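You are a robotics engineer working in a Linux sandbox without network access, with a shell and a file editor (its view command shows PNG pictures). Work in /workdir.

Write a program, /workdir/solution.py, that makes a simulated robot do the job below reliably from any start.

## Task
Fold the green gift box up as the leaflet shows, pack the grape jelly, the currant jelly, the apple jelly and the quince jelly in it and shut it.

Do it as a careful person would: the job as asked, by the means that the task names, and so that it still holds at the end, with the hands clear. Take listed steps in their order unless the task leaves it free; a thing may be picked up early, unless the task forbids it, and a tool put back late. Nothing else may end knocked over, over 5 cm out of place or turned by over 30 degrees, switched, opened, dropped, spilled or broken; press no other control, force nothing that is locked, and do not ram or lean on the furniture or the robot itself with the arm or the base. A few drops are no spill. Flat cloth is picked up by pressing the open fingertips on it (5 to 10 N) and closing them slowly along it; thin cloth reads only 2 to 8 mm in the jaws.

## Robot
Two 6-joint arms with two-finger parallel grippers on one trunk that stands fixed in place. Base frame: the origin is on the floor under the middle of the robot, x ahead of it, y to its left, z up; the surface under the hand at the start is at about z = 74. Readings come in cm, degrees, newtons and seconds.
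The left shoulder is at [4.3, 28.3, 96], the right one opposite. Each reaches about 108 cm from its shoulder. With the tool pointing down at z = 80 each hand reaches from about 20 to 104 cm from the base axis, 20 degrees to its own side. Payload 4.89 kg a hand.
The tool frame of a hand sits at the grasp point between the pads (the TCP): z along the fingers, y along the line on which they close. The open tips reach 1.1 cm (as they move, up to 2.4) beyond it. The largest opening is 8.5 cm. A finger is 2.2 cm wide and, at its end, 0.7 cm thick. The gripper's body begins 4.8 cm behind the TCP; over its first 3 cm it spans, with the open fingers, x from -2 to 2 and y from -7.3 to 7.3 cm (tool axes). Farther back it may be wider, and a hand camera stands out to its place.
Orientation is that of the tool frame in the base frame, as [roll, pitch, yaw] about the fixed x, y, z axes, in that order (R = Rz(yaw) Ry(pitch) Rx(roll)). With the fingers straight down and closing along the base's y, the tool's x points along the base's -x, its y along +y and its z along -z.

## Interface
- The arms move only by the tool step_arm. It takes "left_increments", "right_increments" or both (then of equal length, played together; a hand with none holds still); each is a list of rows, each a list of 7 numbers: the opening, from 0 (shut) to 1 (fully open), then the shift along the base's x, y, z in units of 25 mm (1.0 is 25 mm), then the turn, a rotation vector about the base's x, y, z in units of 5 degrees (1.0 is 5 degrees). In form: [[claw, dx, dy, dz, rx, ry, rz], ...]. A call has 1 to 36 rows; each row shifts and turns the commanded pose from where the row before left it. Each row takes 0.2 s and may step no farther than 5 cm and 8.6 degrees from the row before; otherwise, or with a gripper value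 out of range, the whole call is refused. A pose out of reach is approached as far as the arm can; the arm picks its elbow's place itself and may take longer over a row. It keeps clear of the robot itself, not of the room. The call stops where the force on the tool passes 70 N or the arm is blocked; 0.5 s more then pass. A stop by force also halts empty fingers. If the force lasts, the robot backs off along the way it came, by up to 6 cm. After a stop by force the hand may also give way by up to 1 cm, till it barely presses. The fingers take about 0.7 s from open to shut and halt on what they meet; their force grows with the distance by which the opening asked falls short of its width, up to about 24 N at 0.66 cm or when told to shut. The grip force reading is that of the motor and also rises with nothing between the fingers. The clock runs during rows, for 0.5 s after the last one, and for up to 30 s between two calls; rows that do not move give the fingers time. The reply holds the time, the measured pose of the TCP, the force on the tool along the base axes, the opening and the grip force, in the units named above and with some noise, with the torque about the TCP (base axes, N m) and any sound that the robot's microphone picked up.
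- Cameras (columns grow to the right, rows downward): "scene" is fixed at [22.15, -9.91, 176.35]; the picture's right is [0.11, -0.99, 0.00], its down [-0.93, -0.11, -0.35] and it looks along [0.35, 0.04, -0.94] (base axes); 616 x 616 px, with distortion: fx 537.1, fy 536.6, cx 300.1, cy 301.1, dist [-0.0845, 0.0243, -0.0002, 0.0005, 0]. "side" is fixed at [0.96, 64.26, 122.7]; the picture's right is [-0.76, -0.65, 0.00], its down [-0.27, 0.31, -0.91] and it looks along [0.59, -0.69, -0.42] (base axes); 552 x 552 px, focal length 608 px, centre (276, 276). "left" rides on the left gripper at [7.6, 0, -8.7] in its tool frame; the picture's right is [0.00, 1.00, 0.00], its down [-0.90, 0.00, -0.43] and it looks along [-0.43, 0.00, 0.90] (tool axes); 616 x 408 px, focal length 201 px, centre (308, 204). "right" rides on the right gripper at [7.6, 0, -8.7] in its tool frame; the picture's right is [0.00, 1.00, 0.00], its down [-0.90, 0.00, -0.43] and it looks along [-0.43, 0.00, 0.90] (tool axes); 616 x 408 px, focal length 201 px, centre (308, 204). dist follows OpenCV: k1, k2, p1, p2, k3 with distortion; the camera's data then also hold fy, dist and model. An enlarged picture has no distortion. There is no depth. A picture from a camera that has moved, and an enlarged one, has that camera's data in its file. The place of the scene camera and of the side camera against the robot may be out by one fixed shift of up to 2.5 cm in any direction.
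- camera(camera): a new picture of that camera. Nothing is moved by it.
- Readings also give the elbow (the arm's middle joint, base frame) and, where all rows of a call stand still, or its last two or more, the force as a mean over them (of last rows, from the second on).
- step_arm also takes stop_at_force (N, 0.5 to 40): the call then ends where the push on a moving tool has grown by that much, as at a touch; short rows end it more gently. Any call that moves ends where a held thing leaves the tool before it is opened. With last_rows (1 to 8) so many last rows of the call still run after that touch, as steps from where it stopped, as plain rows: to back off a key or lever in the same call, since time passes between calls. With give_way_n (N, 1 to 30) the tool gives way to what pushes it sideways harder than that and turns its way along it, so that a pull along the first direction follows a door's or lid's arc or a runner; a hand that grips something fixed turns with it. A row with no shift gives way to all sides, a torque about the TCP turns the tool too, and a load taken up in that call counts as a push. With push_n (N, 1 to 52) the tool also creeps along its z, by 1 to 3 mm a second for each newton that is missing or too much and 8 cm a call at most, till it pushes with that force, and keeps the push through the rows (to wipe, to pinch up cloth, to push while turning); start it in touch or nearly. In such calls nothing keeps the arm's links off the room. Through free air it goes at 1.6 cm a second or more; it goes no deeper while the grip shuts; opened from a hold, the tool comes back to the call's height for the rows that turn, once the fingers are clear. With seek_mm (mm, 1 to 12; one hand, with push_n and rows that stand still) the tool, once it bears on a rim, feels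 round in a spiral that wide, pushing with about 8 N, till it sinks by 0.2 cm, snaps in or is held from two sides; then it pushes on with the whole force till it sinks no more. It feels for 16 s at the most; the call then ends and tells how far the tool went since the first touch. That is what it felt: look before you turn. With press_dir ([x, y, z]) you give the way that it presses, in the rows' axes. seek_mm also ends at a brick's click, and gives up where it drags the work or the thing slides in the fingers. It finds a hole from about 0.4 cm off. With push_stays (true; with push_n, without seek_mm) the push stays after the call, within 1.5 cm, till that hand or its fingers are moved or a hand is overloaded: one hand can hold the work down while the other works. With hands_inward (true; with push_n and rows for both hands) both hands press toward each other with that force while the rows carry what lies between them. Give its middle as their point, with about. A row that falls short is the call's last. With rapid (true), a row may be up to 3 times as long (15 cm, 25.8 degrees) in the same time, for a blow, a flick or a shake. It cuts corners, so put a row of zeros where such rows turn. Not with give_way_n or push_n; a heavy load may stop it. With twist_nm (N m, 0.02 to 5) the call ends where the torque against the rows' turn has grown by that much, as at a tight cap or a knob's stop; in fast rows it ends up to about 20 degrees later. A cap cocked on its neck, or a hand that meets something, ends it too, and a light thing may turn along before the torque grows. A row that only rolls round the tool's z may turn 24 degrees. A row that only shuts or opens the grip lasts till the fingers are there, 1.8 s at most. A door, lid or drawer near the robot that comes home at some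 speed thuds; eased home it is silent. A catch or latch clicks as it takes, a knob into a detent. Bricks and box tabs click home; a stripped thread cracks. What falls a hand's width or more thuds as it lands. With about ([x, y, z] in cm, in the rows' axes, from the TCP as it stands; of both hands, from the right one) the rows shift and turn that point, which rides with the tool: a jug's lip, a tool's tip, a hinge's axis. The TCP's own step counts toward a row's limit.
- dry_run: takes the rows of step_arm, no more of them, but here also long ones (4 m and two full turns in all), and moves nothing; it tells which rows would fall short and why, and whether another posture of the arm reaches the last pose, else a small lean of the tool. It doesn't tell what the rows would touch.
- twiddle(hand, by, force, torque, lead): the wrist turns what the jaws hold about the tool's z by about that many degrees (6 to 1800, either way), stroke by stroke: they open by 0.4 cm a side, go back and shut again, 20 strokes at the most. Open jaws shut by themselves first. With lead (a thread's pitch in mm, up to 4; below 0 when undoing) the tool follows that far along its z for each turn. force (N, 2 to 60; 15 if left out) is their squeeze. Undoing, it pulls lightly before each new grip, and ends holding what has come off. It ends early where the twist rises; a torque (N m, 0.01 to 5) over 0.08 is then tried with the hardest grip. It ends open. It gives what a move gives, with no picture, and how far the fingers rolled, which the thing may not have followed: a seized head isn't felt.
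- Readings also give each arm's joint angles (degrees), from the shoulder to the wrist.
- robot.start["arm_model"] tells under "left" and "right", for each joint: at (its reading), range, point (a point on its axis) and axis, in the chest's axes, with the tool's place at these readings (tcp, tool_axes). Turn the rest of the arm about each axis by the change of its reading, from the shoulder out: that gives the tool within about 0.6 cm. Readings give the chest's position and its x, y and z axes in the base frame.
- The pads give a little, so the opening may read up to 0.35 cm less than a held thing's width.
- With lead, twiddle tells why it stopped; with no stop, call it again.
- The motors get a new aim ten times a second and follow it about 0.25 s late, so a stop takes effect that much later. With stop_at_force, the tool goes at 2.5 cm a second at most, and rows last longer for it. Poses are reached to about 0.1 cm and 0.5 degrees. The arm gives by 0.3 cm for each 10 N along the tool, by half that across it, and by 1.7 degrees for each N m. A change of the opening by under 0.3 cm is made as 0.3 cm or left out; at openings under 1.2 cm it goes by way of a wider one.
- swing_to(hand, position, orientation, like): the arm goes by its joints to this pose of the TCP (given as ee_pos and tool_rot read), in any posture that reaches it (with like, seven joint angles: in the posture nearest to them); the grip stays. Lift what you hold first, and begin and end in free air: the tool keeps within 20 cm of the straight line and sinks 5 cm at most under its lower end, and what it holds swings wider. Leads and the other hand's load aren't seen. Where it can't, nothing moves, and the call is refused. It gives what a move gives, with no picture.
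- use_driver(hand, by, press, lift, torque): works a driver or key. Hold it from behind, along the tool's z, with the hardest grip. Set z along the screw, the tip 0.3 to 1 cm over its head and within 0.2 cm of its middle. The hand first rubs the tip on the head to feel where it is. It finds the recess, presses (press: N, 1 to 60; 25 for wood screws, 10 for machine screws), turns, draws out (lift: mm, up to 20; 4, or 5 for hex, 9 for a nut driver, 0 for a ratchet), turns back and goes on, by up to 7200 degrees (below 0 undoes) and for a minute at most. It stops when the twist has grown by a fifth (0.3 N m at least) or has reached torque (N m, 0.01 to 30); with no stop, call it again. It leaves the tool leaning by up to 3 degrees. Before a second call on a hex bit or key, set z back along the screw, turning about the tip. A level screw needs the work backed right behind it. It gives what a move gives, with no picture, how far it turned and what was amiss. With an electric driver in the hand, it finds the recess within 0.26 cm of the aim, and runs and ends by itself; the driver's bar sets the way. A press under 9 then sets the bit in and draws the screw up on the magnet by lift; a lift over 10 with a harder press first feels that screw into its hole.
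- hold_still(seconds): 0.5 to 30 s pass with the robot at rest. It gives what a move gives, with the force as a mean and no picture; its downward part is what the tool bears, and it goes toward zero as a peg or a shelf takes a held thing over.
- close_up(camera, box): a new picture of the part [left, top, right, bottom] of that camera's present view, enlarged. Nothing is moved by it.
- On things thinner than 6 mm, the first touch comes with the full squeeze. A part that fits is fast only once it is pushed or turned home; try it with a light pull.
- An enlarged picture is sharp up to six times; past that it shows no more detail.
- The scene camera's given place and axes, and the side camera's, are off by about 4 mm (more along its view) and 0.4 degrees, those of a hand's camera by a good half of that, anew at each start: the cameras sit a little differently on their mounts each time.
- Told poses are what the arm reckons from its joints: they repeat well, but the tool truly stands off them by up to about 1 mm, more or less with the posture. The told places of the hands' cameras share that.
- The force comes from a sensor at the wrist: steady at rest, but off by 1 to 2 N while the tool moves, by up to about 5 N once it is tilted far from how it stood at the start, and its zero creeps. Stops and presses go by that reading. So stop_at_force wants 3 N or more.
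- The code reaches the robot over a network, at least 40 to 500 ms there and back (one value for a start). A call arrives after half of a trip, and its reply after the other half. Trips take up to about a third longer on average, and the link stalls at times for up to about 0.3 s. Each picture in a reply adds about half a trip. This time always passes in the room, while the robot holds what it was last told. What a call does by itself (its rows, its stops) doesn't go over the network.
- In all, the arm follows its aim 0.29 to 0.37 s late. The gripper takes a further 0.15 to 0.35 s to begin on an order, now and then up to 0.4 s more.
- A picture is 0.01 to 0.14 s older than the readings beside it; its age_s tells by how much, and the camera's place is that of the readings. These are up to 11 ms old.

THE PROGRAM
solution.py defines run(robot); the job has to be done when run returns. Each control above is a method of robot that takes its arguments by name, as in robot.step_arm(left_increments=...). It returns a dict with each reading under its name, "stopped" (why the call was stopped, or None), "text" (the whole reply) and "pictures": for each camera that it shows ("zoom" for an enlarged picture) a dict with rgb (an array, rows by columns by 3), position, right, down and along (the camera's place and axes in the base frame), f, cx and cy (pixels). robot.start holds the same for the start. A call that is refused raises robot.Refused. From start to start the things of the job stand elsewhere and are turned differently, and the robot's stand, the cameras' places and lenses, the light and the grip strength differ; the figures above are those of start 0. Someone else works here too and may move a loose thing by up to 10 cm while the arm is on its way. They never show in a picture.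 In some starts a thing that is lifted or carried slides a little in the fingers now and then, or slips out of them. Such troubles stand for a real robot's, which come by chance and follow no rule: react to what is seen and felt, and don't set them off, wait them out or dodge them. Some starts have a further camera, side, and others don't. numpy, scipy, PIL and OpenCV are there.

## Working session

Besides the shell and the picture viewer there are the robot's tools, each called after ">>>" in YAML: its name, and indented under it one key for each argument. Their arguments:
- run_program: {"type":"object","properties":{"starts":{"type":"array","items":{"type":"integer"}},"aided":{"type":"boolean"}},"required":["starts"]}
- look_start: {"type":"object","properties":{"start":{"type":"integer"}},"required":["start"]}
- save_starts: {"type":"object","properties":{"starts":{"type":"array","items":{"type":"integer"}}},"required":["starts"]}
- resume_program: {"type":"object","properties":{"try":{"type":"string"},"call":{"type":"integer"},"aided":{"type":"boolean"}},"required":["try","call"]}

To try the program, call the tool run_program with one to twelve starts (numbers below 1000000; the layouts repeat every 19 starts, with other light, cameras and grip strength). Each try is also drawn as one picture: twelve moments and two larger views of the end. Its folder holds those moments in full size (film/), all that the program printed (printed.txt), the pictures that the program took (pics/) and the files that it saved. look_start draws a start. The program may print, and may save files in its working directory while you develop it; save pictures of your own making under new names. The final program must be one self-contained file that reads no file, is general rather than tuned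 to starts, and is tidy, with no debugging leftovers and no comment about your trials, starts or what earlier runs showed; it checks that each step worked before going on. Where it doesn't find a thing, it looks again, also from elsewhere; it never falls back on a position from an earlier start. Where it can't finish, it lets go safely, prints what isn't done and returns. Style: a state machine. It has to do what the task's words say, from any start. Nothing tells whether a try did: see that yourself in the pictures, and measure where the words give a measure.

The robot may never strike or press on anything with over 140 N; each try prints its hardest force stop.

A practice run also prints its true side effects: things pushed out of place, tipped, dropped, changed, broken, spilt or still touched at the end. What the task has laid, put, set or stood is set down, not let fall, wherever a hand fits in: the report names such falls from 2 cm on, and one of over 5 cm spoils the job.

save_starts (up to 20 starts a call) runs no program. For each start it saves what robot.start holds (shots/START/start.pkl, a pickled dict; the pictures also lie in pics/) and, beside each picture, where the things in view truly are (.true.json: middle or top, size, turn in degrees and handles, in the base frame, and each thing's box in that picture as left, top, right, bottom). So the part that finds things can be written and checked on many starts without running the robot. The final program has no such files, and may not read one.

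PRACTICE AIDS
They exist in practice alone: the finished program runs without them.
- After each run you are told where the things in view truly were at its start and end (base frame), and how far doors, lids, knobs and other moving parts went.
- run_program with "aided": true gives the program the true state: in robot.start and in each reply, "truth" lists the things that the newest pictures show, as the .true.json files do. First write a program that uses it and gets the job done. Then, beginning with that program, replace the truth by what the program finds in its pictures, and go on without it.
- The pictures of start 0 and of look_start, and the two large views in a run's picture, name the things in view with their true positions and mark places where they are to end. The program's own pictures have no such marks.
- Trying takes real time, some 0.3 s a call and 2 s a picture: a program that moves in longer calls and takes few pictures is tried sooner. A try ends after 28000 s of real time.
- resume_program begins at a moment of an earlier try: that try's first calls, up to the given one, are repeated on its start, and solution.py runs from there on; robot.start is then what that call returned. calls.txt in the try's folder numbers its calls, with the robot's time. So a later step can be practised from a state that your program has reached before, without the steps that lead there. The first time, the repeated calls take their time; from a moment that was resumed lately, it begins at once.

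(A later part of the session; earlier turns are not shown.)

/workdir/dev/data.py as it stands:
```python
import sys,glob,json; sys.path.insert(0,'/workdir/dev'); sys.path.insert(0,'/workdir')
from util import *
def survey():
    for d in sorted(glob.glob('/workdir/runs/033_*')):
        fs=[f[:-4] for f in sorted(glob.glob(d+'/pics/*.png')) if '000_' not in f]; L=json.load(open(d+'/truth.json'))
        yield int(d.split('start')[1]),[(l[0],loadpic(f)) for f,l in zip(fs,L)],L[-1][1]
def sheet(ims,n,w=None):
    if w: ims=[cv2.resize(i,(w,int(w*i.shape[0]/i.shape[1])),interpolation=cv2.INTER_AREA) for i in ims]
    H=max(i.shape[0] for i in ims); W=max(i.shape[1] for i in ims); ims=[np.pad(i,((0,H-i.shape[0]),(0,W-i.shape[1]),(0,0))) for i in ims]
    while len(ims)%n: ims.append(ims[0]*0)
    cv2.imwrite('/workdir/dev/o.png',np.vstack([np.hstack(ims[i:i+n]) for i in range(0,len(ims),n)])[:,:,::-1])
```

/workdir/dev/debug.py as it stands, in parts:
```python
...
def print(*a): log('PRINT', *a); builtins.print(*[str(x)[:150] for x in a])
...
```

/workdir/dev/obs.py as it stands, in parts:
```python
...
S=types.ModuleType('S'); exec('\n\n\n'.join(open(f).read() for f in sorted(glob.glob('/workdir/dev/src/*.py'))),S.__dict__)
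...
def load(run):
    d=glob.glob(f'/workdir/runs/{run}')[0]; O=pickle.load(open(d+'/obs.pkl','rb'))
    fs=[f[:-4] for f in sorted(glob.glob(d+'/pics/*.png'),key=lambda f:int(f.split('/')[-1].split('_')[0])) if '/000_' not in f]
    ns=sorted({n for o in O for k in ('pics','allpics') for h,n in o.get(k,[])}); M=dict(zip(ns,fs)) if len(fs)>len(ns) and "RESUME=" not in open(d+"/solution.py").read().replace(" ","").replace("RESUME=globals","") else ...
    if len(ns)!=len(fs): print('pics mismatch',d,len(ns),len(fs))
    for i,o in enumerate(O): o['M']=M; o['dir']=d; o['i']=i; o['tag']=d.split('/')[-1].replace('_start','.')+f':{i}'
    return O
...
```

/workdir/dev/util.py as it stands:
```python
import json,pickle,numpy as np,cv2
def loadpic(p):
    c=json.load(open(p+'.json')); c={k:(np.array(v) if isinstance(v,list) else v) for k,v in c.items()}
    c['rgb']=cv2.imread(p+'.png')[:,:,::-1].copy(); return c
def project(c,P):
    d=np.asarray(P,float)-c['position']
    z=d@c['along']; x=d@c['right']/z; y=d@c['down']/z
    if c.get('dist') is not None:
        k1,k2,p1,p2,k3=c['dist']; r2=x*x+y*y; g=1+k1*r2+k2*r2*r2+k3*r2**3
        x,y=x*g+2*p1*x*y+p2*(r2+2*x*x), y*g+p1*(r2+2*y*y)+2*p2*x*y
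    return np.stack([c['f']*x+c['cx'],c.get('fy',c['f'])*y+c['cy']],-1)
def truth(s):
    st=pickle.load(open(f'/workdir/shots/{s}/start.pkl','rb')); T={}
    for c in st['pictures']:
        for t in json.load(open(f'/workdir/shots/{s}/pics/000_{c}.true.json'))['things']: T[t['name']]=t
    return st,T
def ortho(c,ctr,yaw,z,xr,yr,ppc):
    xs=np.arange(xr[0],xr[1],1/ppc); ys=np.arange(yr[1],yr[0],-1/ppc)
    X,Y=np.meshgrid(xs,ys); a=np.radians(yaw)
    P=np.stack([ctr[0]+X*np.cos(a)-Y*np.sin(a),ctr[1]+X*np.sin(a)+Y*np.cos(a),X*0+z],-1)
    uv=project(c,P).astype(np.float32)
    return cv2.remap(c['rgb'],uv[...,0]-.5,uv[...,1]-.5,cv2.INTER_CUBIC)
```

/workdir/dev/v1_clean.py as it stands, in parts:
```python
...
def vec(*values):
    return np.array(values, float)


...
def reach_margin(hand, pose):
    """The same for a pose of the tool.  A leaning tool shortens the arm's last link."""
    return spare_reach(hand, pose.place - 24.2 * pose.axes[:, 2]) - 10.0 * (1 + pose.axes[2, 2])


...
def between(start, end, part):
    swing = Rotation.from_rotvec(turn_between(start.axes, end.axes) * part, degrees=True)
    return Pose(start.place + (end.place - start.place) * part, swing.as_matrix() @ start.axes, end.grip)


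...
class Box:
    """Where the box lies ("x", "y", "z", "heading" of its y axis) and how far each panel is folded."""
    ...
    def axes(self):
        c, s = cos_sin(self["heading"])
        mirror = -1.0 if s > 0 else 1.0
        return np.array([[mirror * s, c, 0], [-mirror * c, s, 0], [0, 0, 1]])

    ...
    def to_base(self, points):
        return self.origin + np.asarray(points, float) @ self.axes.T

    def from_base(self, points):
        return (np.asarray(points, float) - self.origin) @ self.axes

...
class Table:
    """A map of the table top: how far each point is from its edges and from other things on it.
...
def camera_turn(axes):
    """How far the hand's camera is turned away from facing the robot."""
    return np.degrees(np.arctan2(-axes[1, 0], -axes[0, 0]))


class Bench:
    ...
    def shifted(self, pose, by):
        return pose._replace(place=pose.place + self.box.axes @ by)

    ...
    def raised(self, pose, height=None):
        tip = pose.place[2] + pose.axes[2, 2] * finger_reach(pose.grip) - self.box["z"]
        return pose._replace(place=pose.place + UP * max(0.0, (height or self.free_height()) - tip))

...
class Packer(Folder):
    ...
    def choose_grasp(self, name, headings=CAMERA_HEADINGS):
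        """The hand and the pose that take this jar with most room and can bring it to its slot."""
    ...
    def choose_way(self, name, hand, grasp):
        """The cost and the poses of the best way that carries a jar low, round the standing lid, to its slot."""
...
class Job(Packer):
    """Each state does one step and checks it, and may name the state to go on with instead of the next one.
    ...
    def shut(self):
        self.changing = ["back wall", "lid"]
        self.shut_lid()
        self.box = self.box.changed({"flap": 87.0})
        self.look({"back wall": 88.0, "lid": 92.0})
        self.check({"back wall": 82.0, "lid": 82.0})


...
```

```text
truly, at the start (base frame, cm): green gift box middle [73.9, 6.4, 74.1], turned 164.0 degrees; grape jelly middle [78.6, 40.6, 76.0], turned 93.0 degrees; green gift box inside top [73.8, 6.2, 74.3], turned 164.0 degrees; currant jelly middle [94.4, -14.8, 76.0], turned -67.0 degrees; apple jelly middle [84.5, 39.7, 76.0], turned 88.0 degrees; quince jelly middle [84.7, -21.5, 76.0], turned 123.0 degrees; green gift box lid flap middle [66.1, -21.0, 74.1], turned to 0.0 degrees (shut 90.0, open 0.0); green gift box lid middle [68.6, -12.3, 74.1], turned to 0.0 degrees (shut 90.0, open 0.0); green gift box right lid wing middle [58.7, -9.9, 74.1], turned to 0.0 degrees (shut 90.0, open 0.0); green gift box left lid wing middle [78.3, -15.4, 74.1], turned to 0.0 degrees (shut 90.0, open 0.0); green gift box back wall middle [71.2, -3.2, 74.1], turned to -0.0 degrees (shut 90.0, open 0.0); yellow round brick middle [69.5, -40.7, 75.2], turned -86.0 degrees; black two-by-four brick middle [63.3, -42.2, 75.2], turned 93.0 degrees; green gift box right back ear middle [60.4, -0.1, 74.1], turned to 0.0 degrees (shut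 90.0, open 0.0); green gift box left back ear middle [81.9, -6.2, 74.1], turned to 0.0 degrees (shut 90.0, open 0.0); green gift box right front ear middle [65.8, 19.1, 74.1], turned to -0.0 degrees (shut 90.0, open 0.0)
truly, at the end (base frame, cm): green gift box middle [73.5, 10.4, 74.1], turned -176.0 degrees; grape jelly middle [76.7, 12.9, 76.3], turned -172.0 degrees; green gift box inside top [73.5, 10.3, 74.3], turned -176.0 degrees; currant jelly middle [77.2, 7.5, 76.3], turned -168.0 degrees; apple jelly middle [70.0, 12.0, 76.3], turned 3.0 degrees; quince jelly middle [70.5, 6.7, 76.3], turned 37.0 degrees; green gift box wall top middle [73.1, 17.5, 79.3], turned to 87.5 degrees (shut 90.0, open 0.0); green gift box front wall middle [73.0, 17.9, 76.7], turned to 89.4 degrees (shut 90.0, open 0.0); green gift box inner wall middle [73.1, 17.1, 76.8], turned to 91.6 degrees (shut 90.0, open 0.0); green gift box right front ear middle [67.3, 17.1, 76.7], turned to 89.6 degrees (shut 90.0, open 0.0); green gift box lid flap middle [73.1, 16.7, 77.0], turned to 86.6 degrees (shut 90.0, open 0.0); yellow round brick middle [69.5, -40.7, 75.2], turned -86.0 degrees; green gift box left front ear middle [78.8, 17.9, 76.7], turned to 89.6 degrees (shut 90.0, open 0.0); green gift box right back ear middle [68.2, 3.0, 76.7], turned to 89.6 degrees (shut 90.0, open 0.0); green gift box back wall middle [74.0, 2.9, 76.7], turned to 87.6 degrees (shut 90.0, open 0.0); black two-by-four brick middle [63.3, -42.2, 75.2], turned 93.0 degrees
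truly, parts that move: green gift box lid flap turns from 90 (shut) to 0 (open) degrees: 0 at the start, 0 to 106.5 on the way, 86.6 at the end; green gift box lid turns from 90 (shut) to 0 (open) degrees: 0 at the start, -0.4 to 93.2 on the way, 93.2 at the end; green gift box right lid wing turns from 90 (shut) to 0 (open) degrees: 0 at the start, 0 to 158.3 on the way, 93.9 at the end; green gift box left lid wing turns from 90 (shut) to 0 (open) degrees: 0 at the start, 0 to 159.1 on the way, 94.3 at the end; green gift box back wall turns from 90 (shut) to 0 (open) degrees: -0 at the start, -0.7 to 90.5 on the way, 87.6 at the end; green gift box right back ear turns from 90 (shut) to 0 (open) degrees: 0 at the start, -72.1 to 154.3 on the way, 89.6 at the end; green gift box left back ear turns from 90 (shut) to 0 (open) degrees: 0 at the start, -68 to 151 on the way, 89.5 at the end; green gift box right front ear turns from 90 (shut) to 0 (open) degrees: -0 at the start, -72.2 to 149.8 on the way, 89.6 at the end
The box is folded, packed and shut.

start 109: the program ran to its end; ended at 741 s after 370 calls; force stops 0; side effects: none; picture: runs/048_start109/film.png
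truly, at the start (base frame, cm): green gift box middle [67.3, 1.4, 74.1], turned -150.0 degrees; grape jelly middle [53.6, 31.1, 76.0], turned 54.0 degrees; green gift box inside top [67.4, 1.2, 74.3], turned -150.0 degrees; currant jelly middle [57.2, -17.7, 76.0], turned -27.0 degrees; apple jelly middle [71.0, 36.5, 76.0], turned 157.0 degrees; quince jelly middle [73.8, -28.8, 76.0], turned -175.0 degrees; green gift box right lid wing middle [68.3, -20.8, 74.1], turned to 0.0 degrees (shut 90.0, open 0.0); green gift box lid middle [77.0, -15.5, 74.1], turned to 0.0 degrees (shut 90.0, open 0.0); green gift box lid flap middle [81.5, -23.3, 74.1], turned to 0.0 degrees (shut 90.0, open 0.0); green gift box right back ear middle [62.5, -12.8, 74.1], turned to 0.0 degrees (shut 90.0, open 0.0); yellow round brick middle [59.5, -40.7, 75.2], turned -86.0 degrees; red two-by-four building plate middle [66.3, -42.0, 74.5], turned -90.0 degrees; green gift box left front ear middle [72.0, 15.6, 74.1], turned to -0.0 degrees (shut 90.0, open 0.0); green gift box inner wall middle [59.4, 15.0, 74.1], turned to -0.0 degrees (shut 90.0, open 0.0); green gift box back wall middle [72.3, -7.3, 74.1], turned to -0.0 degrees (shut 90.0, open 0.0); green gift box wall top middle [60.8, 12.5, 74.1], turned to -0.0 degrees (shut 90.0, open 0.0)
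truly, at the end (base frame, cm): green gift box middle [69.7, 14.6, 74.1], turned -179.0 degrees; grape jelly middle [73.0, 16.6, 76.3], turned -34.0 degrees; green gift box inside top [69.7, 14.5, 74.3], turned -179.0 degrees; currant jelly middle [73.2, 11.2, 76.3], turned 64.0 degrees; apple jelly middle [66.3, 16.4, 76.3], turned 69.0 degrees; quince jelly middle [66.1, 11.0, 76.3], turned 96.0 degrees; green gift box wall top middle [69.5, 21.7, 79.3], turned to 87.7 degrees (shut 90.0, open 0.0); green gift box front wall middle [69.5, 22.1, 76.7], turned to 89.4 degrees (shut 90.0, open 0.0); green gift box inner wall middle [69.5, 21.3, 76.8], turned to 91.5 degrees (shut 90.0, open 0.0); green gift box left front ear middle [75.2, 21.8, 76.7], turned to 89.6 degrees (shut 90.0, open 0.0); green gift box lid flap middle [69.5, 20.9, 76.9], turned to 86.3 degrees (shut 90.0, open 0.0); green gift box right front ear middle [63.8, 21.6, 76.7], turned to 89.6 degrees (shut 90.0, open 0.0); red two-by-four building plate middle [66.3, -42.0, 74.5], turned -90.0 degrees; yellow round brick middle [59.5, -40.7, 75.2], turned -86.0 degrees; green gift box back wall middle [69.8, 7.1, 76.7], turned to 87.6 degrees (shut 90.0, open 0.0); green gift box lid middle [69.7, 13.9, 79.1], turned to 93.4 degrees (shut 90.0, open 0.0)
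truly, parts that move: green gift box right lid wing turns from 90 (shut) to 0 (open) degrees: 0 at the start, 0 to 159.2 on the way, 94.3 at the end; green gift box lid turns from 90 (shut) to 0 (open) degrees: 0 at the start, -0.4 to 93.4 on the way, 93.4 at the end; green gift box lid flap turns from 90 (shut) to 0 (open) degrees: 0 at the start, 0 to 106.5 on the way, 86.3 at the end; green gift box right back ear turns from 90 (shut) to 0 (open) degrees: 0 at the start, -74.2 to 152 on the way, 89.5 at the end; green gift box left front ear turns from 90 (shut) to 0 (open) degrees: -0 at the start, -68.2 to 152.7 on the way, 89.6 at the end; green gift box inner wall turns from 90 (shut) to 0 (open) degrees: -0 at the start, -0 to 109 on the way, 91.5 at the end; green gift box back wall turns from 90 (shut) to 0 (open) degrees: -0 at the start, -0.1 to 90.5 on the way, 87.6 at the end; green gift box wall top turns from 90 (shut) to 0 (open) degrees: -0 at the start, -0 to 98.2 on the way, 87.7 at the end
The box is folded, packed and shut.

start 110: the program ran to its end; ended at 809 s after 367 calls; force stops 0; side effects: none; picture: runs/048_start110/film.png
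truly, at the start (base frame, cm): green gift box middle [65.8, -13.9, 74.1], turned 24.0 degrees; grape jelly middle [57.7, 28.6, 76.0], turned -150.0 degrees; green gift box inside top [65.7, -13.7, 74.3], turned 24.0 degrees; currant jelly middle [76.3, -45.3, 76.0], turned -115.0 degrees; apple jelly middle [72.3, 27.8, 76.0], turned -179.0 degrees; quince jelly middle [67.6, -37.8, 76.0], turned -158.0 degrees; green gift box left front ear middle [59.5, -27.5, 74.1], turned to -0.0 degrees (shut 90.0, open 0.0); green gift box inner wall middle [72.1, -28.2, 74.1], turned to -0.0 degrees (shut 90.0, open 0.0); green gift box wall top middle [70.9, -25.6, 74.1], turned to -0.0 degrees (shut 90.0, open 0.0); green gift box left side middle [55.5, -18.4, 74.1], turned to -0.0 degrees (shut 90.0, open 0.0); green gift box front wall middle [69.8, -23.0, 74.1], turned to -0.0 degrees (shut 90.0, open 0.0); yellow round brick middle [59.6, -55.6, 75.2], turned -86.0 degrees; black two-by-four brick middle [53.3, -57.1, 75.2], turned 93.0 degrees; green gift box lid flap middle [54.3, 12.2, 74.1], turned to 0.0 degrees (shut 90.0, open 0.0); green gift box lid middle [58.0, 3.9, 74.1], turned to 0.0 degrees (shut 90.0, open 0.0); red two-by-four building plate middle [66.3, -56.9, 74.5], turned -90.0 degrees
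truly, at the end (base frame, cm): green gift box middle [63.0, -12.0, 74.1], turned -2.0 degrees; grape jelly middle [66.5, -8.5, 76.3], turned 118.0 degrees; green gift box inside top [63.0, -11.8, 74.3], turned -2.0 degrees; currant jelly middle [66.3, -14.1, 76.3], turned 146.0 degrees; apple jelly middle [59.8, -8.2, 76.3], turned -87.0 degrees; quince jelly middle [59.6, -13.7, 76.3], turned -71.0 degrees; yellow round brick middle [59.6, -55.6, 75.2], turned -86.0 degrees; green gift box wall top middle [62.7, -19.1, 79.3], turned to 88.3 degrees (shut 90.0, open 0.0); red two-by-four building plate middle [66.3, -56.9, 74.5], turned -90.0 degrees; green gift box front wall middle [62.7, -19.4, 76.7], turned to 89.4 degrees (shut 90.0, open 0.0); green gift box inner wall middle [62.7, -18.7, 76.8], turned to 90.9 degrees (shut 90.0, open 0.0); green gift box lid flap middle [62.7, -18.2, 77.1], turned to 87.1 degrees (shut 90.0, open 0.0); black two-by-four brick middle [53.3, -57.1, 75.2], turned 93.0 degrees; green gift box right front ear middle [68.4, -19.3, 76.7], turned to 89.6 degrees (shut 90.0, open 0.0); green gift box left front ear middle [57.0, -18.8, 76.7], turned to 89.6 degrees (shut 90.0, open 0.0); black round brick middle [59.5, -62.1, 75.2], turned 87.0 degrees
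truly, parts that move: green gift box left front ear turns from 90 (shut) to 0 (open) degrees: -0 at the start, -71.5 to 150.2 on the way, 89.6 at the end; green gift box inner wall turns from 90 (shut) to 0 (open) degrees: -0 at the start, -0 to 108.4 on the way, 90.9 at the end; green gift box wall top turns from 90 (shut) to 0 (open) degrees: -0 at the start, -0 to 98.2 on the way, 88.3 at the end; green gift box left side turns from 90 (shut) to 0 (open) degrees: -0 at the start, -0 to 158.7 on the way, 90 at the end; green gift box front wall turns from 90 (shut) to 0 (open) degrees: -0 at the start, -0 to 90.5 on the way, 89.4 at the end; green gift box lid flap turns from 90 (shut) to 0 (open) degrees: 0 at the start, 0 to 105.9 on the way, 87.1 at the end; green gift box lid turns from 90 (shut) to 0 (open) degrees: 0 at the start, -0.4 to 92.6 on the way, 92.6 at the end; green gift box right lid wing turns from 90 (shut) to 0 (open) degrees: 0 at the start, 0 to 157.1 on the way, 93.1 at the end
pack the quince jelly: the move was stopped: stopped in row 3 (right hand): the held thing left the tool; the commanded pose is now the measured one
The box is folded, packed and shut.

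start 111: the program ran to its end; ended at 739 s after 352 calls; force stops 0; side effects: none; picture: runs/048_start111/film.png
truly, at the start (base frame, cm): green gift box middle [69.9, 5.2, 74.1], turned -149.0 degrees; grape jelly middle [62.6, 25.8, 76.0], turned -147.0 degrees; green gift box inside top [70.0, 5.1, 74.3], turned -149.0 degrees; currant jelly middle [69.0, -34.5, 76.0], turned 5.0 degrees; apple jelly middle [72.2, 31.2, 76.0], turned 30.0 degrees; quince jelly middle [92.0, -27.1, 76.0], turned -84.0 degrees; green gift box inner wall middle [61.8, 18.7, 74.1], turned to -0.0 degrees (shut 90.0, open 0.0); yellow round brick middle [64.6, -50.6, 75.2], turned -86.0 degrees; green gift box wall top middle [63.3, 16.3, 74.1], turned to -0.0 degrees (shut 90.0, open 0.0); red two-by-four building plate middle [71.3, -51.9, 74.5], turned -90.0 degrees; green gift box front wall middle [64.7, 13.8, 74.1], turned to -0.0 degrees (shut 90.0, open 0.0); green gift box right lid wing middle [71.3, -16.9, 74.1], turned to 0.0 degrees (shut 90.0, open 0.0); black two-by-four brick middle [58.3, -52.1, 75.2], turned 93.0 degrees; green gift box left front ear middle [74.3, 19.5, 74.1], turned to -0.0 degrees (shut 90.0, open 0.0); black round brick middle [64.5, -57.1, 75.2], turned 87.0 degrees; green gift box right front ear middle [55.1, 8.0, 74.1], turned to -0.0 degrees (shut 90.0, open 0.0)
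truly, at the end (base frame, cm): green gift box middle [68.2, 1.0, 74.1], turned -159.0 degrees; grape jelly middle [70.6, 4.3, 76.3], turned -36.0 degrees; green gift box inside top [68.2, 0.9, 74.3], turned -159.0 degrees; currant jelly middle [72.5, -0.9, 76.3], turned 120.0 degrees; apple jelly middle [64.2, 1.6, 76.3], turned 142.0 degrees; quince jelly middle [66.1, -3.6, 76.3], turned -153.0 degrees; green gift box wall top middle [65.7, 7.7, 79.3], turned to 86.9 degrees (shut 90.0, open 0.0); green gift box left front ear middle [71.1, 9.7, 76.7], turned to 89.6 degrees (shut 90.0, open 0.0); green gift box right back ear middle [65.2, -7.6, 76.7], turned to 89.5 degrees (shut 90.0, open 0.0); green gift box front wall middle [65.6, 8.0, 76.7], turned to 89.4 degrees (shut 90.0, open 0.0); green gift box back wall middle [70.8, -6.0, 76.7], turned to 87.6 degrees (shut 90.0, open 0.0); green gift box inner wall middle [65.8, 7.3, 76.8], turned to 92.3 degrees (shut 90.0, open 0.0); green gift box lid flap middle [66.0, 6.9, 77.0], turned to 86.8 degrees (shut 90.0, open 0.0); green gift box right front ear middle [60.3, 5.7, 76.7], turned to 89.6 degrees (shut 90.0, open 0.0); green gift box left back ear middle [76.1, -3.6, 76.7], turned to 89.5 degrees (shut 90.0, open 0.0); yellow round brick middle [64.6, -50.6, 75.2], turned -86.0 degrees
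truly, parts that move: green gift box inner wall turns from 90 (shut) to 0 (open) degrees: -0 at the start, -0 to 108.9 on the way, 92.3 at the end; green gift box wall top turns from 90 (shut) to 0 (open) degrees: -0 at the start, -0 to 98 on the way, 86.9 at the end; green gift box front wall turns from 90 (shut) to 0 (open) degrees: -0 at the start, -0 to 90.4 on the way, 89.4 at the end; green gift box right lid wing turns from 90 (shut) to 0 (open) degrees: 0 at the start, 0 to 156 on the way, 92.4 at the end; green gift box left front ear turns from 90 (shut) to 0 (open) degrees: -0 at the start, -68.4 to 151.9 on the way, 89.6 at the end; green gift box right front ear turns from 90 (shut) to 0 (open) degrees: -0 at the start, -70.7 to 149.2 on the way, 89.6 at the end; green gift box right back ear turns from 90 (shut) to 0 (open) degrees: 0 at the start, -70.6 to 151.5 on the way, 89.5 at the end; green gift box right side turns from 90 (shut) to 0 (open) degrees: -0 at the start, -0 to 158.4 on the way, 90 at the end
The box is folded, packed and shut.
```

```bash
cd /workdir
awk '{print}' runs/048_start107/calls.txt | sed -n '400,555p' | awk '{printf "%s:%s%s ", $1, $2, ($4=="camera"?"c":"")}'; ls runs/048_start107/film
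```

```text
400:756.1 401:760.4 402:760.5c 403:760.6c 404:764.1 405:764.2c 406:764.3c 407:768.5 408:768.6c 409:772.7 410:772.8c 411:776.5 412:776.6c 413:780.3 414:780.4c 415:784.5 416:789.1 417:792.0 418:793.3 419:795.9 420:799.4 421:802.6 422:802.7c 423:802.8c 424:804.1 425:807.0 426:808.5 427:810.7 428:812.4 429:814.4 430:814.5c 431:819.8 432:819.9c 433:823.5 434:826.2 435:827.4 436:828.7 437:832.3 438:832.4c 439:832.5c 440:836.0 441:836.0c 442:836.2c 443:840.0 444:840.0c 445:844.2 446:844.2c 447:847.9 448:848.0c 449:851.7 450:851.8c 451:855.9 452:860.6 453:863.3 454:864.5 455:866.0 456:869.3 457:869.3c 458:869.5c 459:870.7 460:873.7 461:875.1 462:877.4 463:879.0 464:881.3 465:881.4c 466:884.4 467:884.5c 468:884.7c 469:889.4 470:889.5c 471:889.6c 472:893.2 473:894.0 474:899.3 475:905.3 476:909.2 477:911.0 478:911.9 479:913.2 480:915.0 481:920.8 482:922.3 483:923.7 484:925.0 485:929.5 486:929.5c 487:929.7c 488:933.4 489:933.5c 490:933.6c 491:937.5 492:937.6c 493:937.7c 494:941.1 495:942.0 496:944.2 497:945.5 498:946.7 499:951.4 500:951.5c 501:951.6c 502:954.7 503:954.8c 504:954.9c 505:958.8 506:958.9c 507:959.0c 508:962.5 509:963.4 510:965.6 511:966.9 512:968.1 513:972.8 514:972.9c 515:973.0c 516:976.1 517:976.2c 518:976.3c 519:980.2 520:980.3c 521:980.4c 522:983.9 523:984.7 524:986.9 525:988.1 526:989.4 527:994.0 528:994.1c 529:994.2c 530:997.4 531:997.4c 532:997.5c 533:1001.5 534:1001.5c 535:1001.7c 536:1005.1 537:1006.0 538:1008.1 539:1009.4 540:1010.6 541:1015.3 542:1015.4c 543:1015.5c 544:1018.6 545:1018.7c 546:1018.8c 547:1022.8 548:1022.8c 549:1023.0c 550:1026.4 551:1027.2 552:1029.4 553:1030.7 554:1032.0 555:1035.8 00_0s.png
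01_34s.png
02_72s.png
03_116s.png
04_168s.png
05_242s.png
06_346s.png
07_474s.png
08_656s.png
09_773s.png
10_909s.png
11_1036s.png
```

View /workdir/runs/048_start107/film.png

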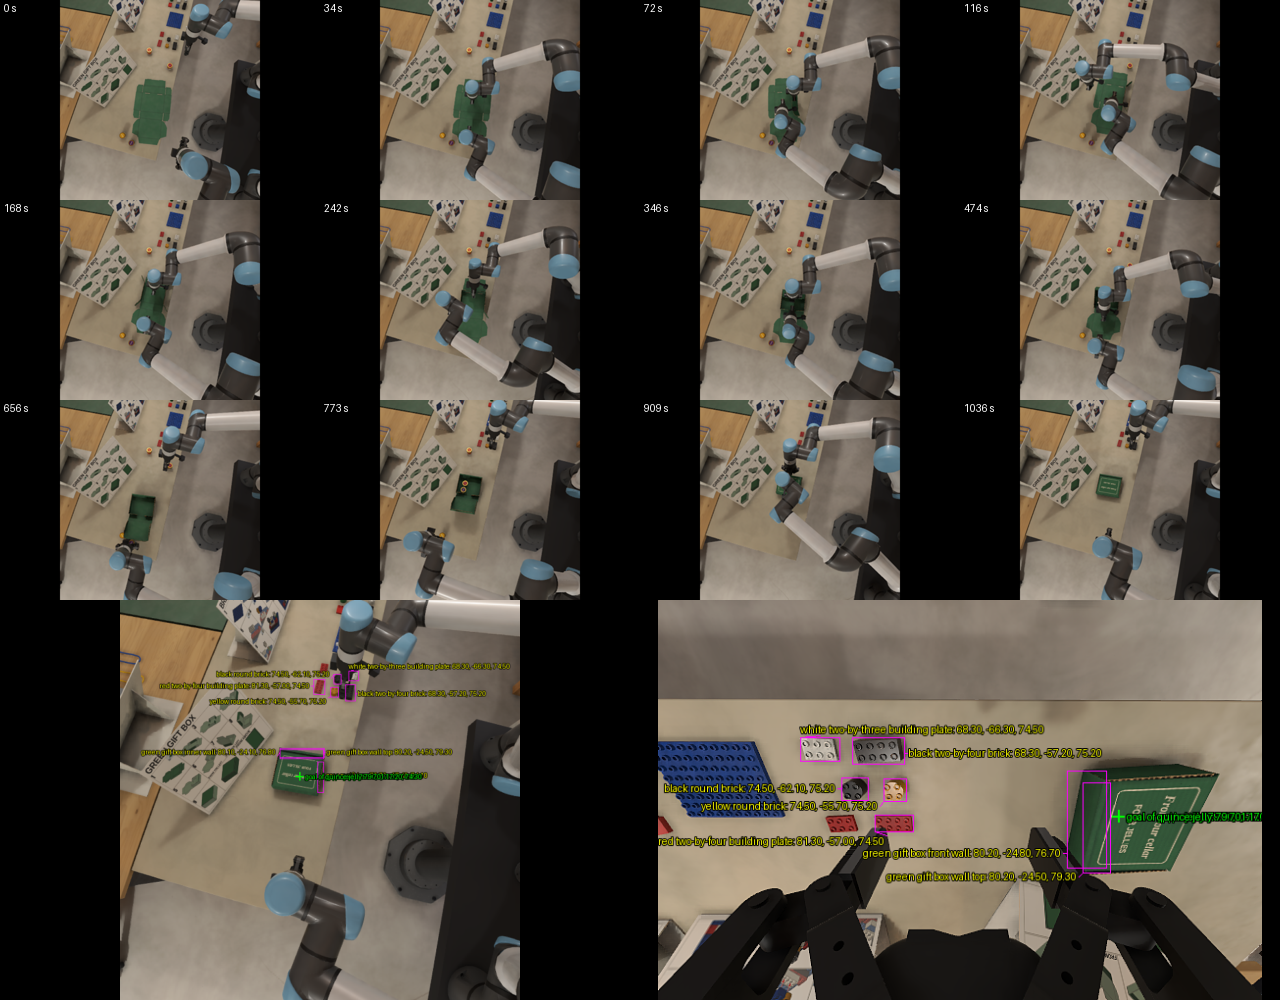

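```bash
cd /workdir; sed -n '366,400p' runs/048_start107/calls.txt | awk '{printf "%s:%s%s ", $1, $2, ($4=="camera"?"c":"")}'; echo; cat > dev/t23.py <<'EOF'
import sys,glob; sys.path.insert(0,'/workdir/dev')
from util import *
from data import sheet
d=glob.glob('/workdir/runs/'+sys.argv[1])[0]
cams=[int(l.split()[0]) for l in open(d+'/calls.txt') if 'camera' in l]
fs=[f[:-4] for f in sorted(glob.glob(d+'/pics/*.png'),key=lambda f:int(f.split('/')[-1].split('_')[0])) if '/000_' not in f]
M=dict(zip(cams,fs)); print(len(cams),len(fs))
sel=[c for c in cams if int(sys.argv[2])<=c<=int(sys.argv[3])]
ims=[]
for c in sel:
    p=loadpic(M[c]); im=np.asarray(p['rgb']).astype(np.uint8).copy(); cv2.putText(im,f"{c} {M[c].split('_')[-1]}",(5,25),0,0.8,(255,255,0),2); ims.append(cv2.resize(im,None,fx=.66,fy=.66,interpolation=cv2.INTER_AREA)); print(c,np.round(p['position'],1),end='; ')
sheet(ims,3)
EOF
python dev/t23.py 048_start107 370 404 && echo ok
```

```text
366:682.4 367:684.5 368:684.6c 369:689.2 370:689.3c 371:693.0 372:695.7 373:696.9 374:699.1 375:702.7 376:702.8c 377:702.9c 378:704.2 379:707.1 380:708.6 381:710.9 382:712.5 383:714.6 384:714.6c 385:721.4 386:721.5c 387:725.1 388:727.8 389:729.0 390:732.3 391:734.5 392:737.8 393:737.9c 394:738.0c 395:746.3 396:749.4 397:750.9 398:753.2 399:754.9 400:756.1 
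148 148
370 [ 60.8 -37.3  92.3]; 376 [ 62.3  25.4 104.7]; 377 [84.   2.9 92.8]; 384 [83.9  2.8 93.3]; 386 [89.  32.9 89. ]; 393 [77.2 -9.3 89.6]; 394 [ 62.5 -30.9 104.8]; 402 [ 50.3  20.  118.6]; 403 [ 50.5 -24.1 118.7]; ok
```

View /workdir/dev/o.png

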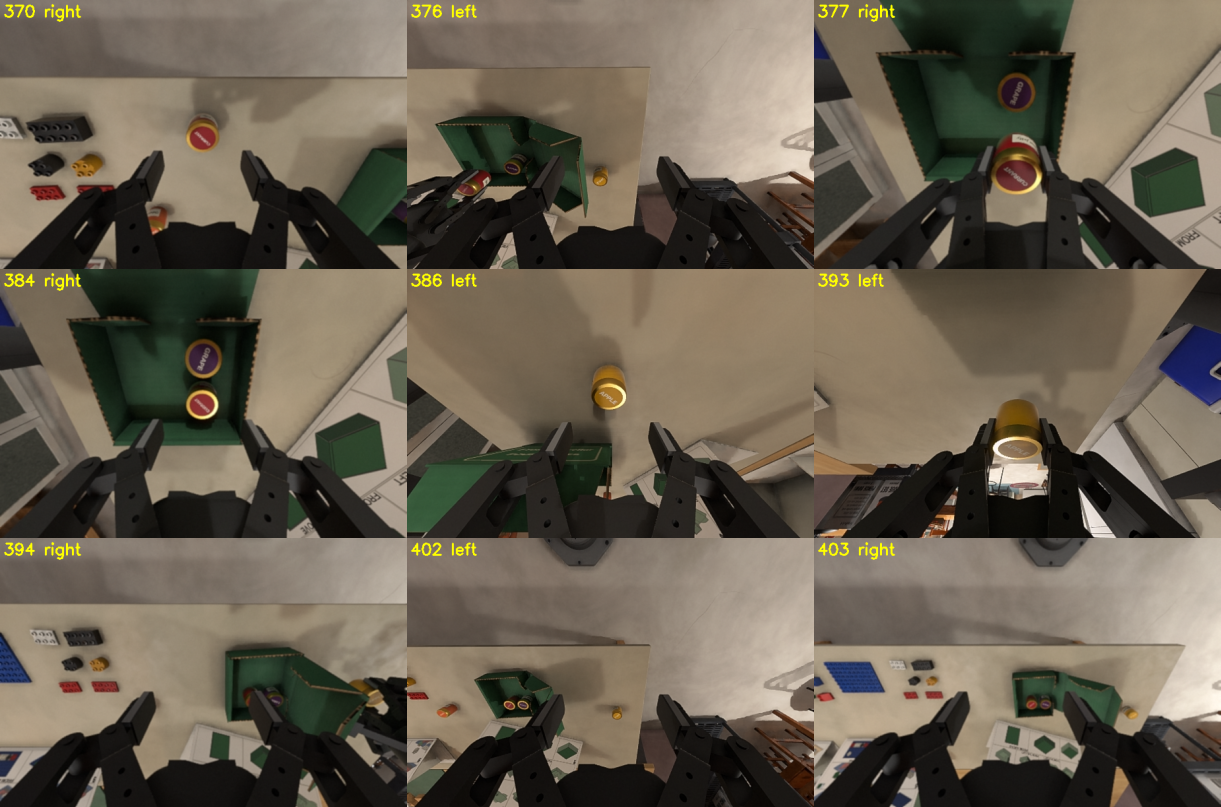

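```bash
cd /workdir
cat > dev/t24.py <<'EOF'
"""clearance of planned carry ways"""
from obs import *
import os
def gap(way,rims):
    poses=[S.between(a,b,p) for a,b in zip(way,way[1:]) for p in np.linspace(0.05,1,20)]
    P=S.HAND_PARTS+[(S.vec(0,0,1.2),2.3)]
    off=np.array([p[0] for p in P]); rad=np.array([p[1] for p in P])
    parts=np.array([p.place+off@p.axes.T for p in poses]); g=(np.linalg.norm(parts[:,:,None]-rims,axis=-1).min(-1)-rad)
    i,j=np.unravel_index(g.argmin(),g.shape); return g.min(),i//20,j
from collections import Counter
H=Counter(); t0=time.time(); cnt=0
for d in sorted(glob.glob('/workdir/runs/04[015]_start*')+glob.glob('/workdir/runs/03[679]_start*'),reverse=True):
    n=int(d.split('start')[1])
    if not os.path.exists(d+'/saved.pkl'): continue
    sv=pickle.load(open(d+'/saved.pkl','rb'))
    got=[st for st in sv.values() if st['state']=='pack the grape jelly'][:1]
    if not got or len(got[0]['jars'])<4: continue
    st=got[0]; j=S.Job.__new__(S.Job); j.table=S.Table.__new__(S.Table); j.table.__dict__=st['table']; j.box=S.Box(st['box']); j.jars=dict(st['jars']); j.packed={}
    rims=j.box.to_base(j.box.rims())
    for name in S.JELLIES:
        hand,grasp=j.choose_grasp(name); cost,way=j.choose_way(name,hand,grasp); cnt+=1
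        g,seg,part=gap([j.shifted(grasp,6.8*S.UP),*way],rims); lean=round(np.degrees(np.arccos(-grasp.axes[2,2])))
        reach=min(S.reach_margin(hand,p) for p in [j.raised(grasp,10.0),*way]); H[round(g*2)/2]+=1
        if g<0.7 or lean or reach<1: print(d[-11:],n%19,name[:3],hand[0],'lean',lean,'cam',round(S.camera_turn(grasp.axes)),j.box.from_base(grasp.place)[:2].round(),[(*j.box.from_base(p.place)[:2].round().astype(int).tolist(),round(np.degrees(np.arccos(-p.axes[2,2]+-1e-12)))) for p in way],f'gap {g:.1f} seg{seg} part{part} reach {reach:.1f} cost {cost:.1f}')
        j.packed[name]=j.box.from_base(way[-1].place)*(1,1,0); j.jars[name]=j.box.to_base(j.packed[name])
print(sorted((float(k),v) for k,v in H.items()),(time.time()-t0)/cnt)
EOF
python dev/t24.py | cut -c1-190
```

```text
045_start99 4 gra l lean 10 cam 0 [ 7. 36.] [(-12, 36, 10), (-12, 7, 10), (-3, 4, 10)] gap 0.4 seg1 part7 reach 2.4 cost 2.5
045_start99 4 app l lean 10 cam 0 [-11.  41.] [(-13, 41, 10), (-12, 7, 10), (3, 4, 10)] gap 0.4 seg1 part7 reach 2.4 cost 3.9
045_start88 12 gra l lean 10 cam -75 [-4. 27.] [(-13, 27, 10), (-12, 7, 10), (-3, 4, 10)] gap -1.6 seg0 part2 reach 2.0 cost 1.8
045_start88 12 app l lean 30 cam -75 [-11.  23.] [(-12, 23, 30), (-12, 7, 30), (3, 4, 30)] gap -1.7 seg0 part2 reach 7.9 cost 3.9
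045_start88 12 qui r lean 30 cam -45 [ -4. -46.] [(3, -46, 30), (3, -2, 30)] gap 1.3 seg1 part8 reach 13.7 cost 4.4
041_start99 4 gra l lean 10 cam 0 [ 8. 34.] [(-13, 34, 10), (-13, 7, 10), (-3, 4, 10)] gap 0.3 seg1 part7 reach 1.8 cost 2.4
041_start99 4 app l lean 10 cam 0 [-10.  39.] [(-13, 39, 10), (-13, 7, 10), (3, 4, 10)] gap 0.3 seg1 part7 reach 2.6 cost 3.9
040_start61 4 gra l lean 10 cam 0 [ 8. 34.] [(-13, 34, 10), (-13, 7, 10), (-3, 4, 10)] gap 0.5 seg1 part7 reach 1.8 cost 2.4
040_start61 4 app l lean 10 cam 0 [-10.  39.] [(-13, 39, 10), (-13, 7, 10), (3, 4, 10)] gap 0.5 seg1 part7 reach 2.6 cost 3.9
040_start51 13 cur r lean 10 cam 15 [-19.  26.] [(-12, 26, 10), (-12, 7, 10), (-3, 3, 10)] gap -0.0 seg1 part7 reach 2.0 cost 1.8
040_start51 13 qui r lean 10 cam 0 [-9. 33.] [(-12, 33, 10), (-12, 7, 10), (3, 3, 10)] gap -0.0 seg1 part7 reach 2.0 cost 3.7
040_start45 7 cur r lean 10 cam 15 [-15.  40.] [(-12, 40, 10), (-12, 7, 10), (-3, 4, 10)] gap 0.2 seg1 part7 reach 3.1 cost 2.1
040_start40 2 cur r lean 10 cam 0 [-7. 35.] [(-12, 35, 10), (-13, 7, 10), (-3, 4, 10)] gap 0.3 seg1 part7 reach 2.2 cost 2.0
040_start40 2 qui r lean 10 cam 0 [-16.  30.] [(-13, 30, 10), (-13, 7, 10), (3, 4, 10)] gap 0.3 seg1 part7 reach 3.9 cost 3.6
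040_start39 1 gra l lean 10 cam 0 [-7. 35.] [(-12, 35, 10), (-12, 7, 10), (-3, 4, 10)] gap 0.1 seg1 part7 reach 1.7 cost 2.0
040_start39 1 app l lean 10 cam 0 [ 8. 36.] [(-12, 36, 10), (-12, 7, 10), (3, 3, 10)] gap 0.0 seg1 part7 reach 1.7 cost 4.2
037_start75 18 qui r lean 20 cam 0 [ 20. -40.] [(3, -40, 20), (3, -2, 20)] gap 6.6 seg1 part8 reach 2.3 cost 3.2
037_start70 13 cur r lean 10 cam 0 [-26.  15.] [(-12, 15, 10), (-13, 7, 10), (-3, 4, 10)] gap 6.5 seg1 part8 reach 1.9 cost 1.0
037_start64 7 gra l lean 10 cam -45 [  5. -28.] [(-3, -28, 10), (-3, -2, 10)] gap 6.5 seg1 part8 reach 2.0 cost 1.1
037_start64 7 cur r lean 10 cam 15 [-18.  30.] [(-13, 30, 10), (-13, 7, 10), (-3, 4, 10)] gap 6.5 seg1 part8 reach 2.8 cost 1.3
037_start58 1 gra l lean 10 cam 0 [-21.  26.] [(-13, 26, 10), (-12, 7, 10), (-3, 4, 10)] gap 6.5 seg1 part8 reach 1.5 cost 1.2
037_start58 1 cur r lean 10 cam 0 [ 32. -17.] [(-3, -17, 10), (-3, -2, 10)] gap 6.5 seg1 part8 reach 4.2 cost 1.6
037_start58 1 app l lean 10 cam 0 [-11.  37.] [(-13, 37, 10), (-12, 7, 10), (3, 3, 10)] gap 6.5 seg1 part8 reach 1.5 cost 3.2
036_start56 18 gra l lean 20 cam 0 [11. 46.] [(-12, 46, 20), (-13, 7, 20), (-3, 3, 20)] gap -1.7 seg1 part7 reach 3.8 cost 3.8
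036_start56 18 app l lean 20 cam 0 [-8. 40.] [(-12, 40, 20), (-13, 7, 20), (3, 4, 20)] gap -1.6 seg1 part7 reach 3.8 cost 4.1
036_start50 12 app r lean 10 cam 0 [ 10. -44.] [(3, -44, 10), (3, -2, 10)] gap 1.2 seg1 part8 reach 15.9 cost 21.8
036_start50 12 qui r lean 20 cam 15 [ -5. -38.] [(3, -38, 20), (3, 4, 20)] gap 1.2 seg1 part8 reach 15.2 cost 3.9
036_start42 4 gra l lean 10 cam 0 [ 7. 37.] [(-12, 37, 10), (-13, 7, 10), (-3, 3, 10)] gap 0.4 seg1 part7 reach 1.8 cost 2.5
036_start42 4 app l lean 10 cam 0 [-11.  42.] [(-12, 42, 10), (-13, 7, 10), (3, 4, 10)] gap 0.4 seg1 part7 reach 1.8 cost 4.0
[(-1.5, 4), (0.0, 5), (0.5, 10), (1.0, 94), (1.5, 31), (6.5, 60)] 0.2528786483932944
```

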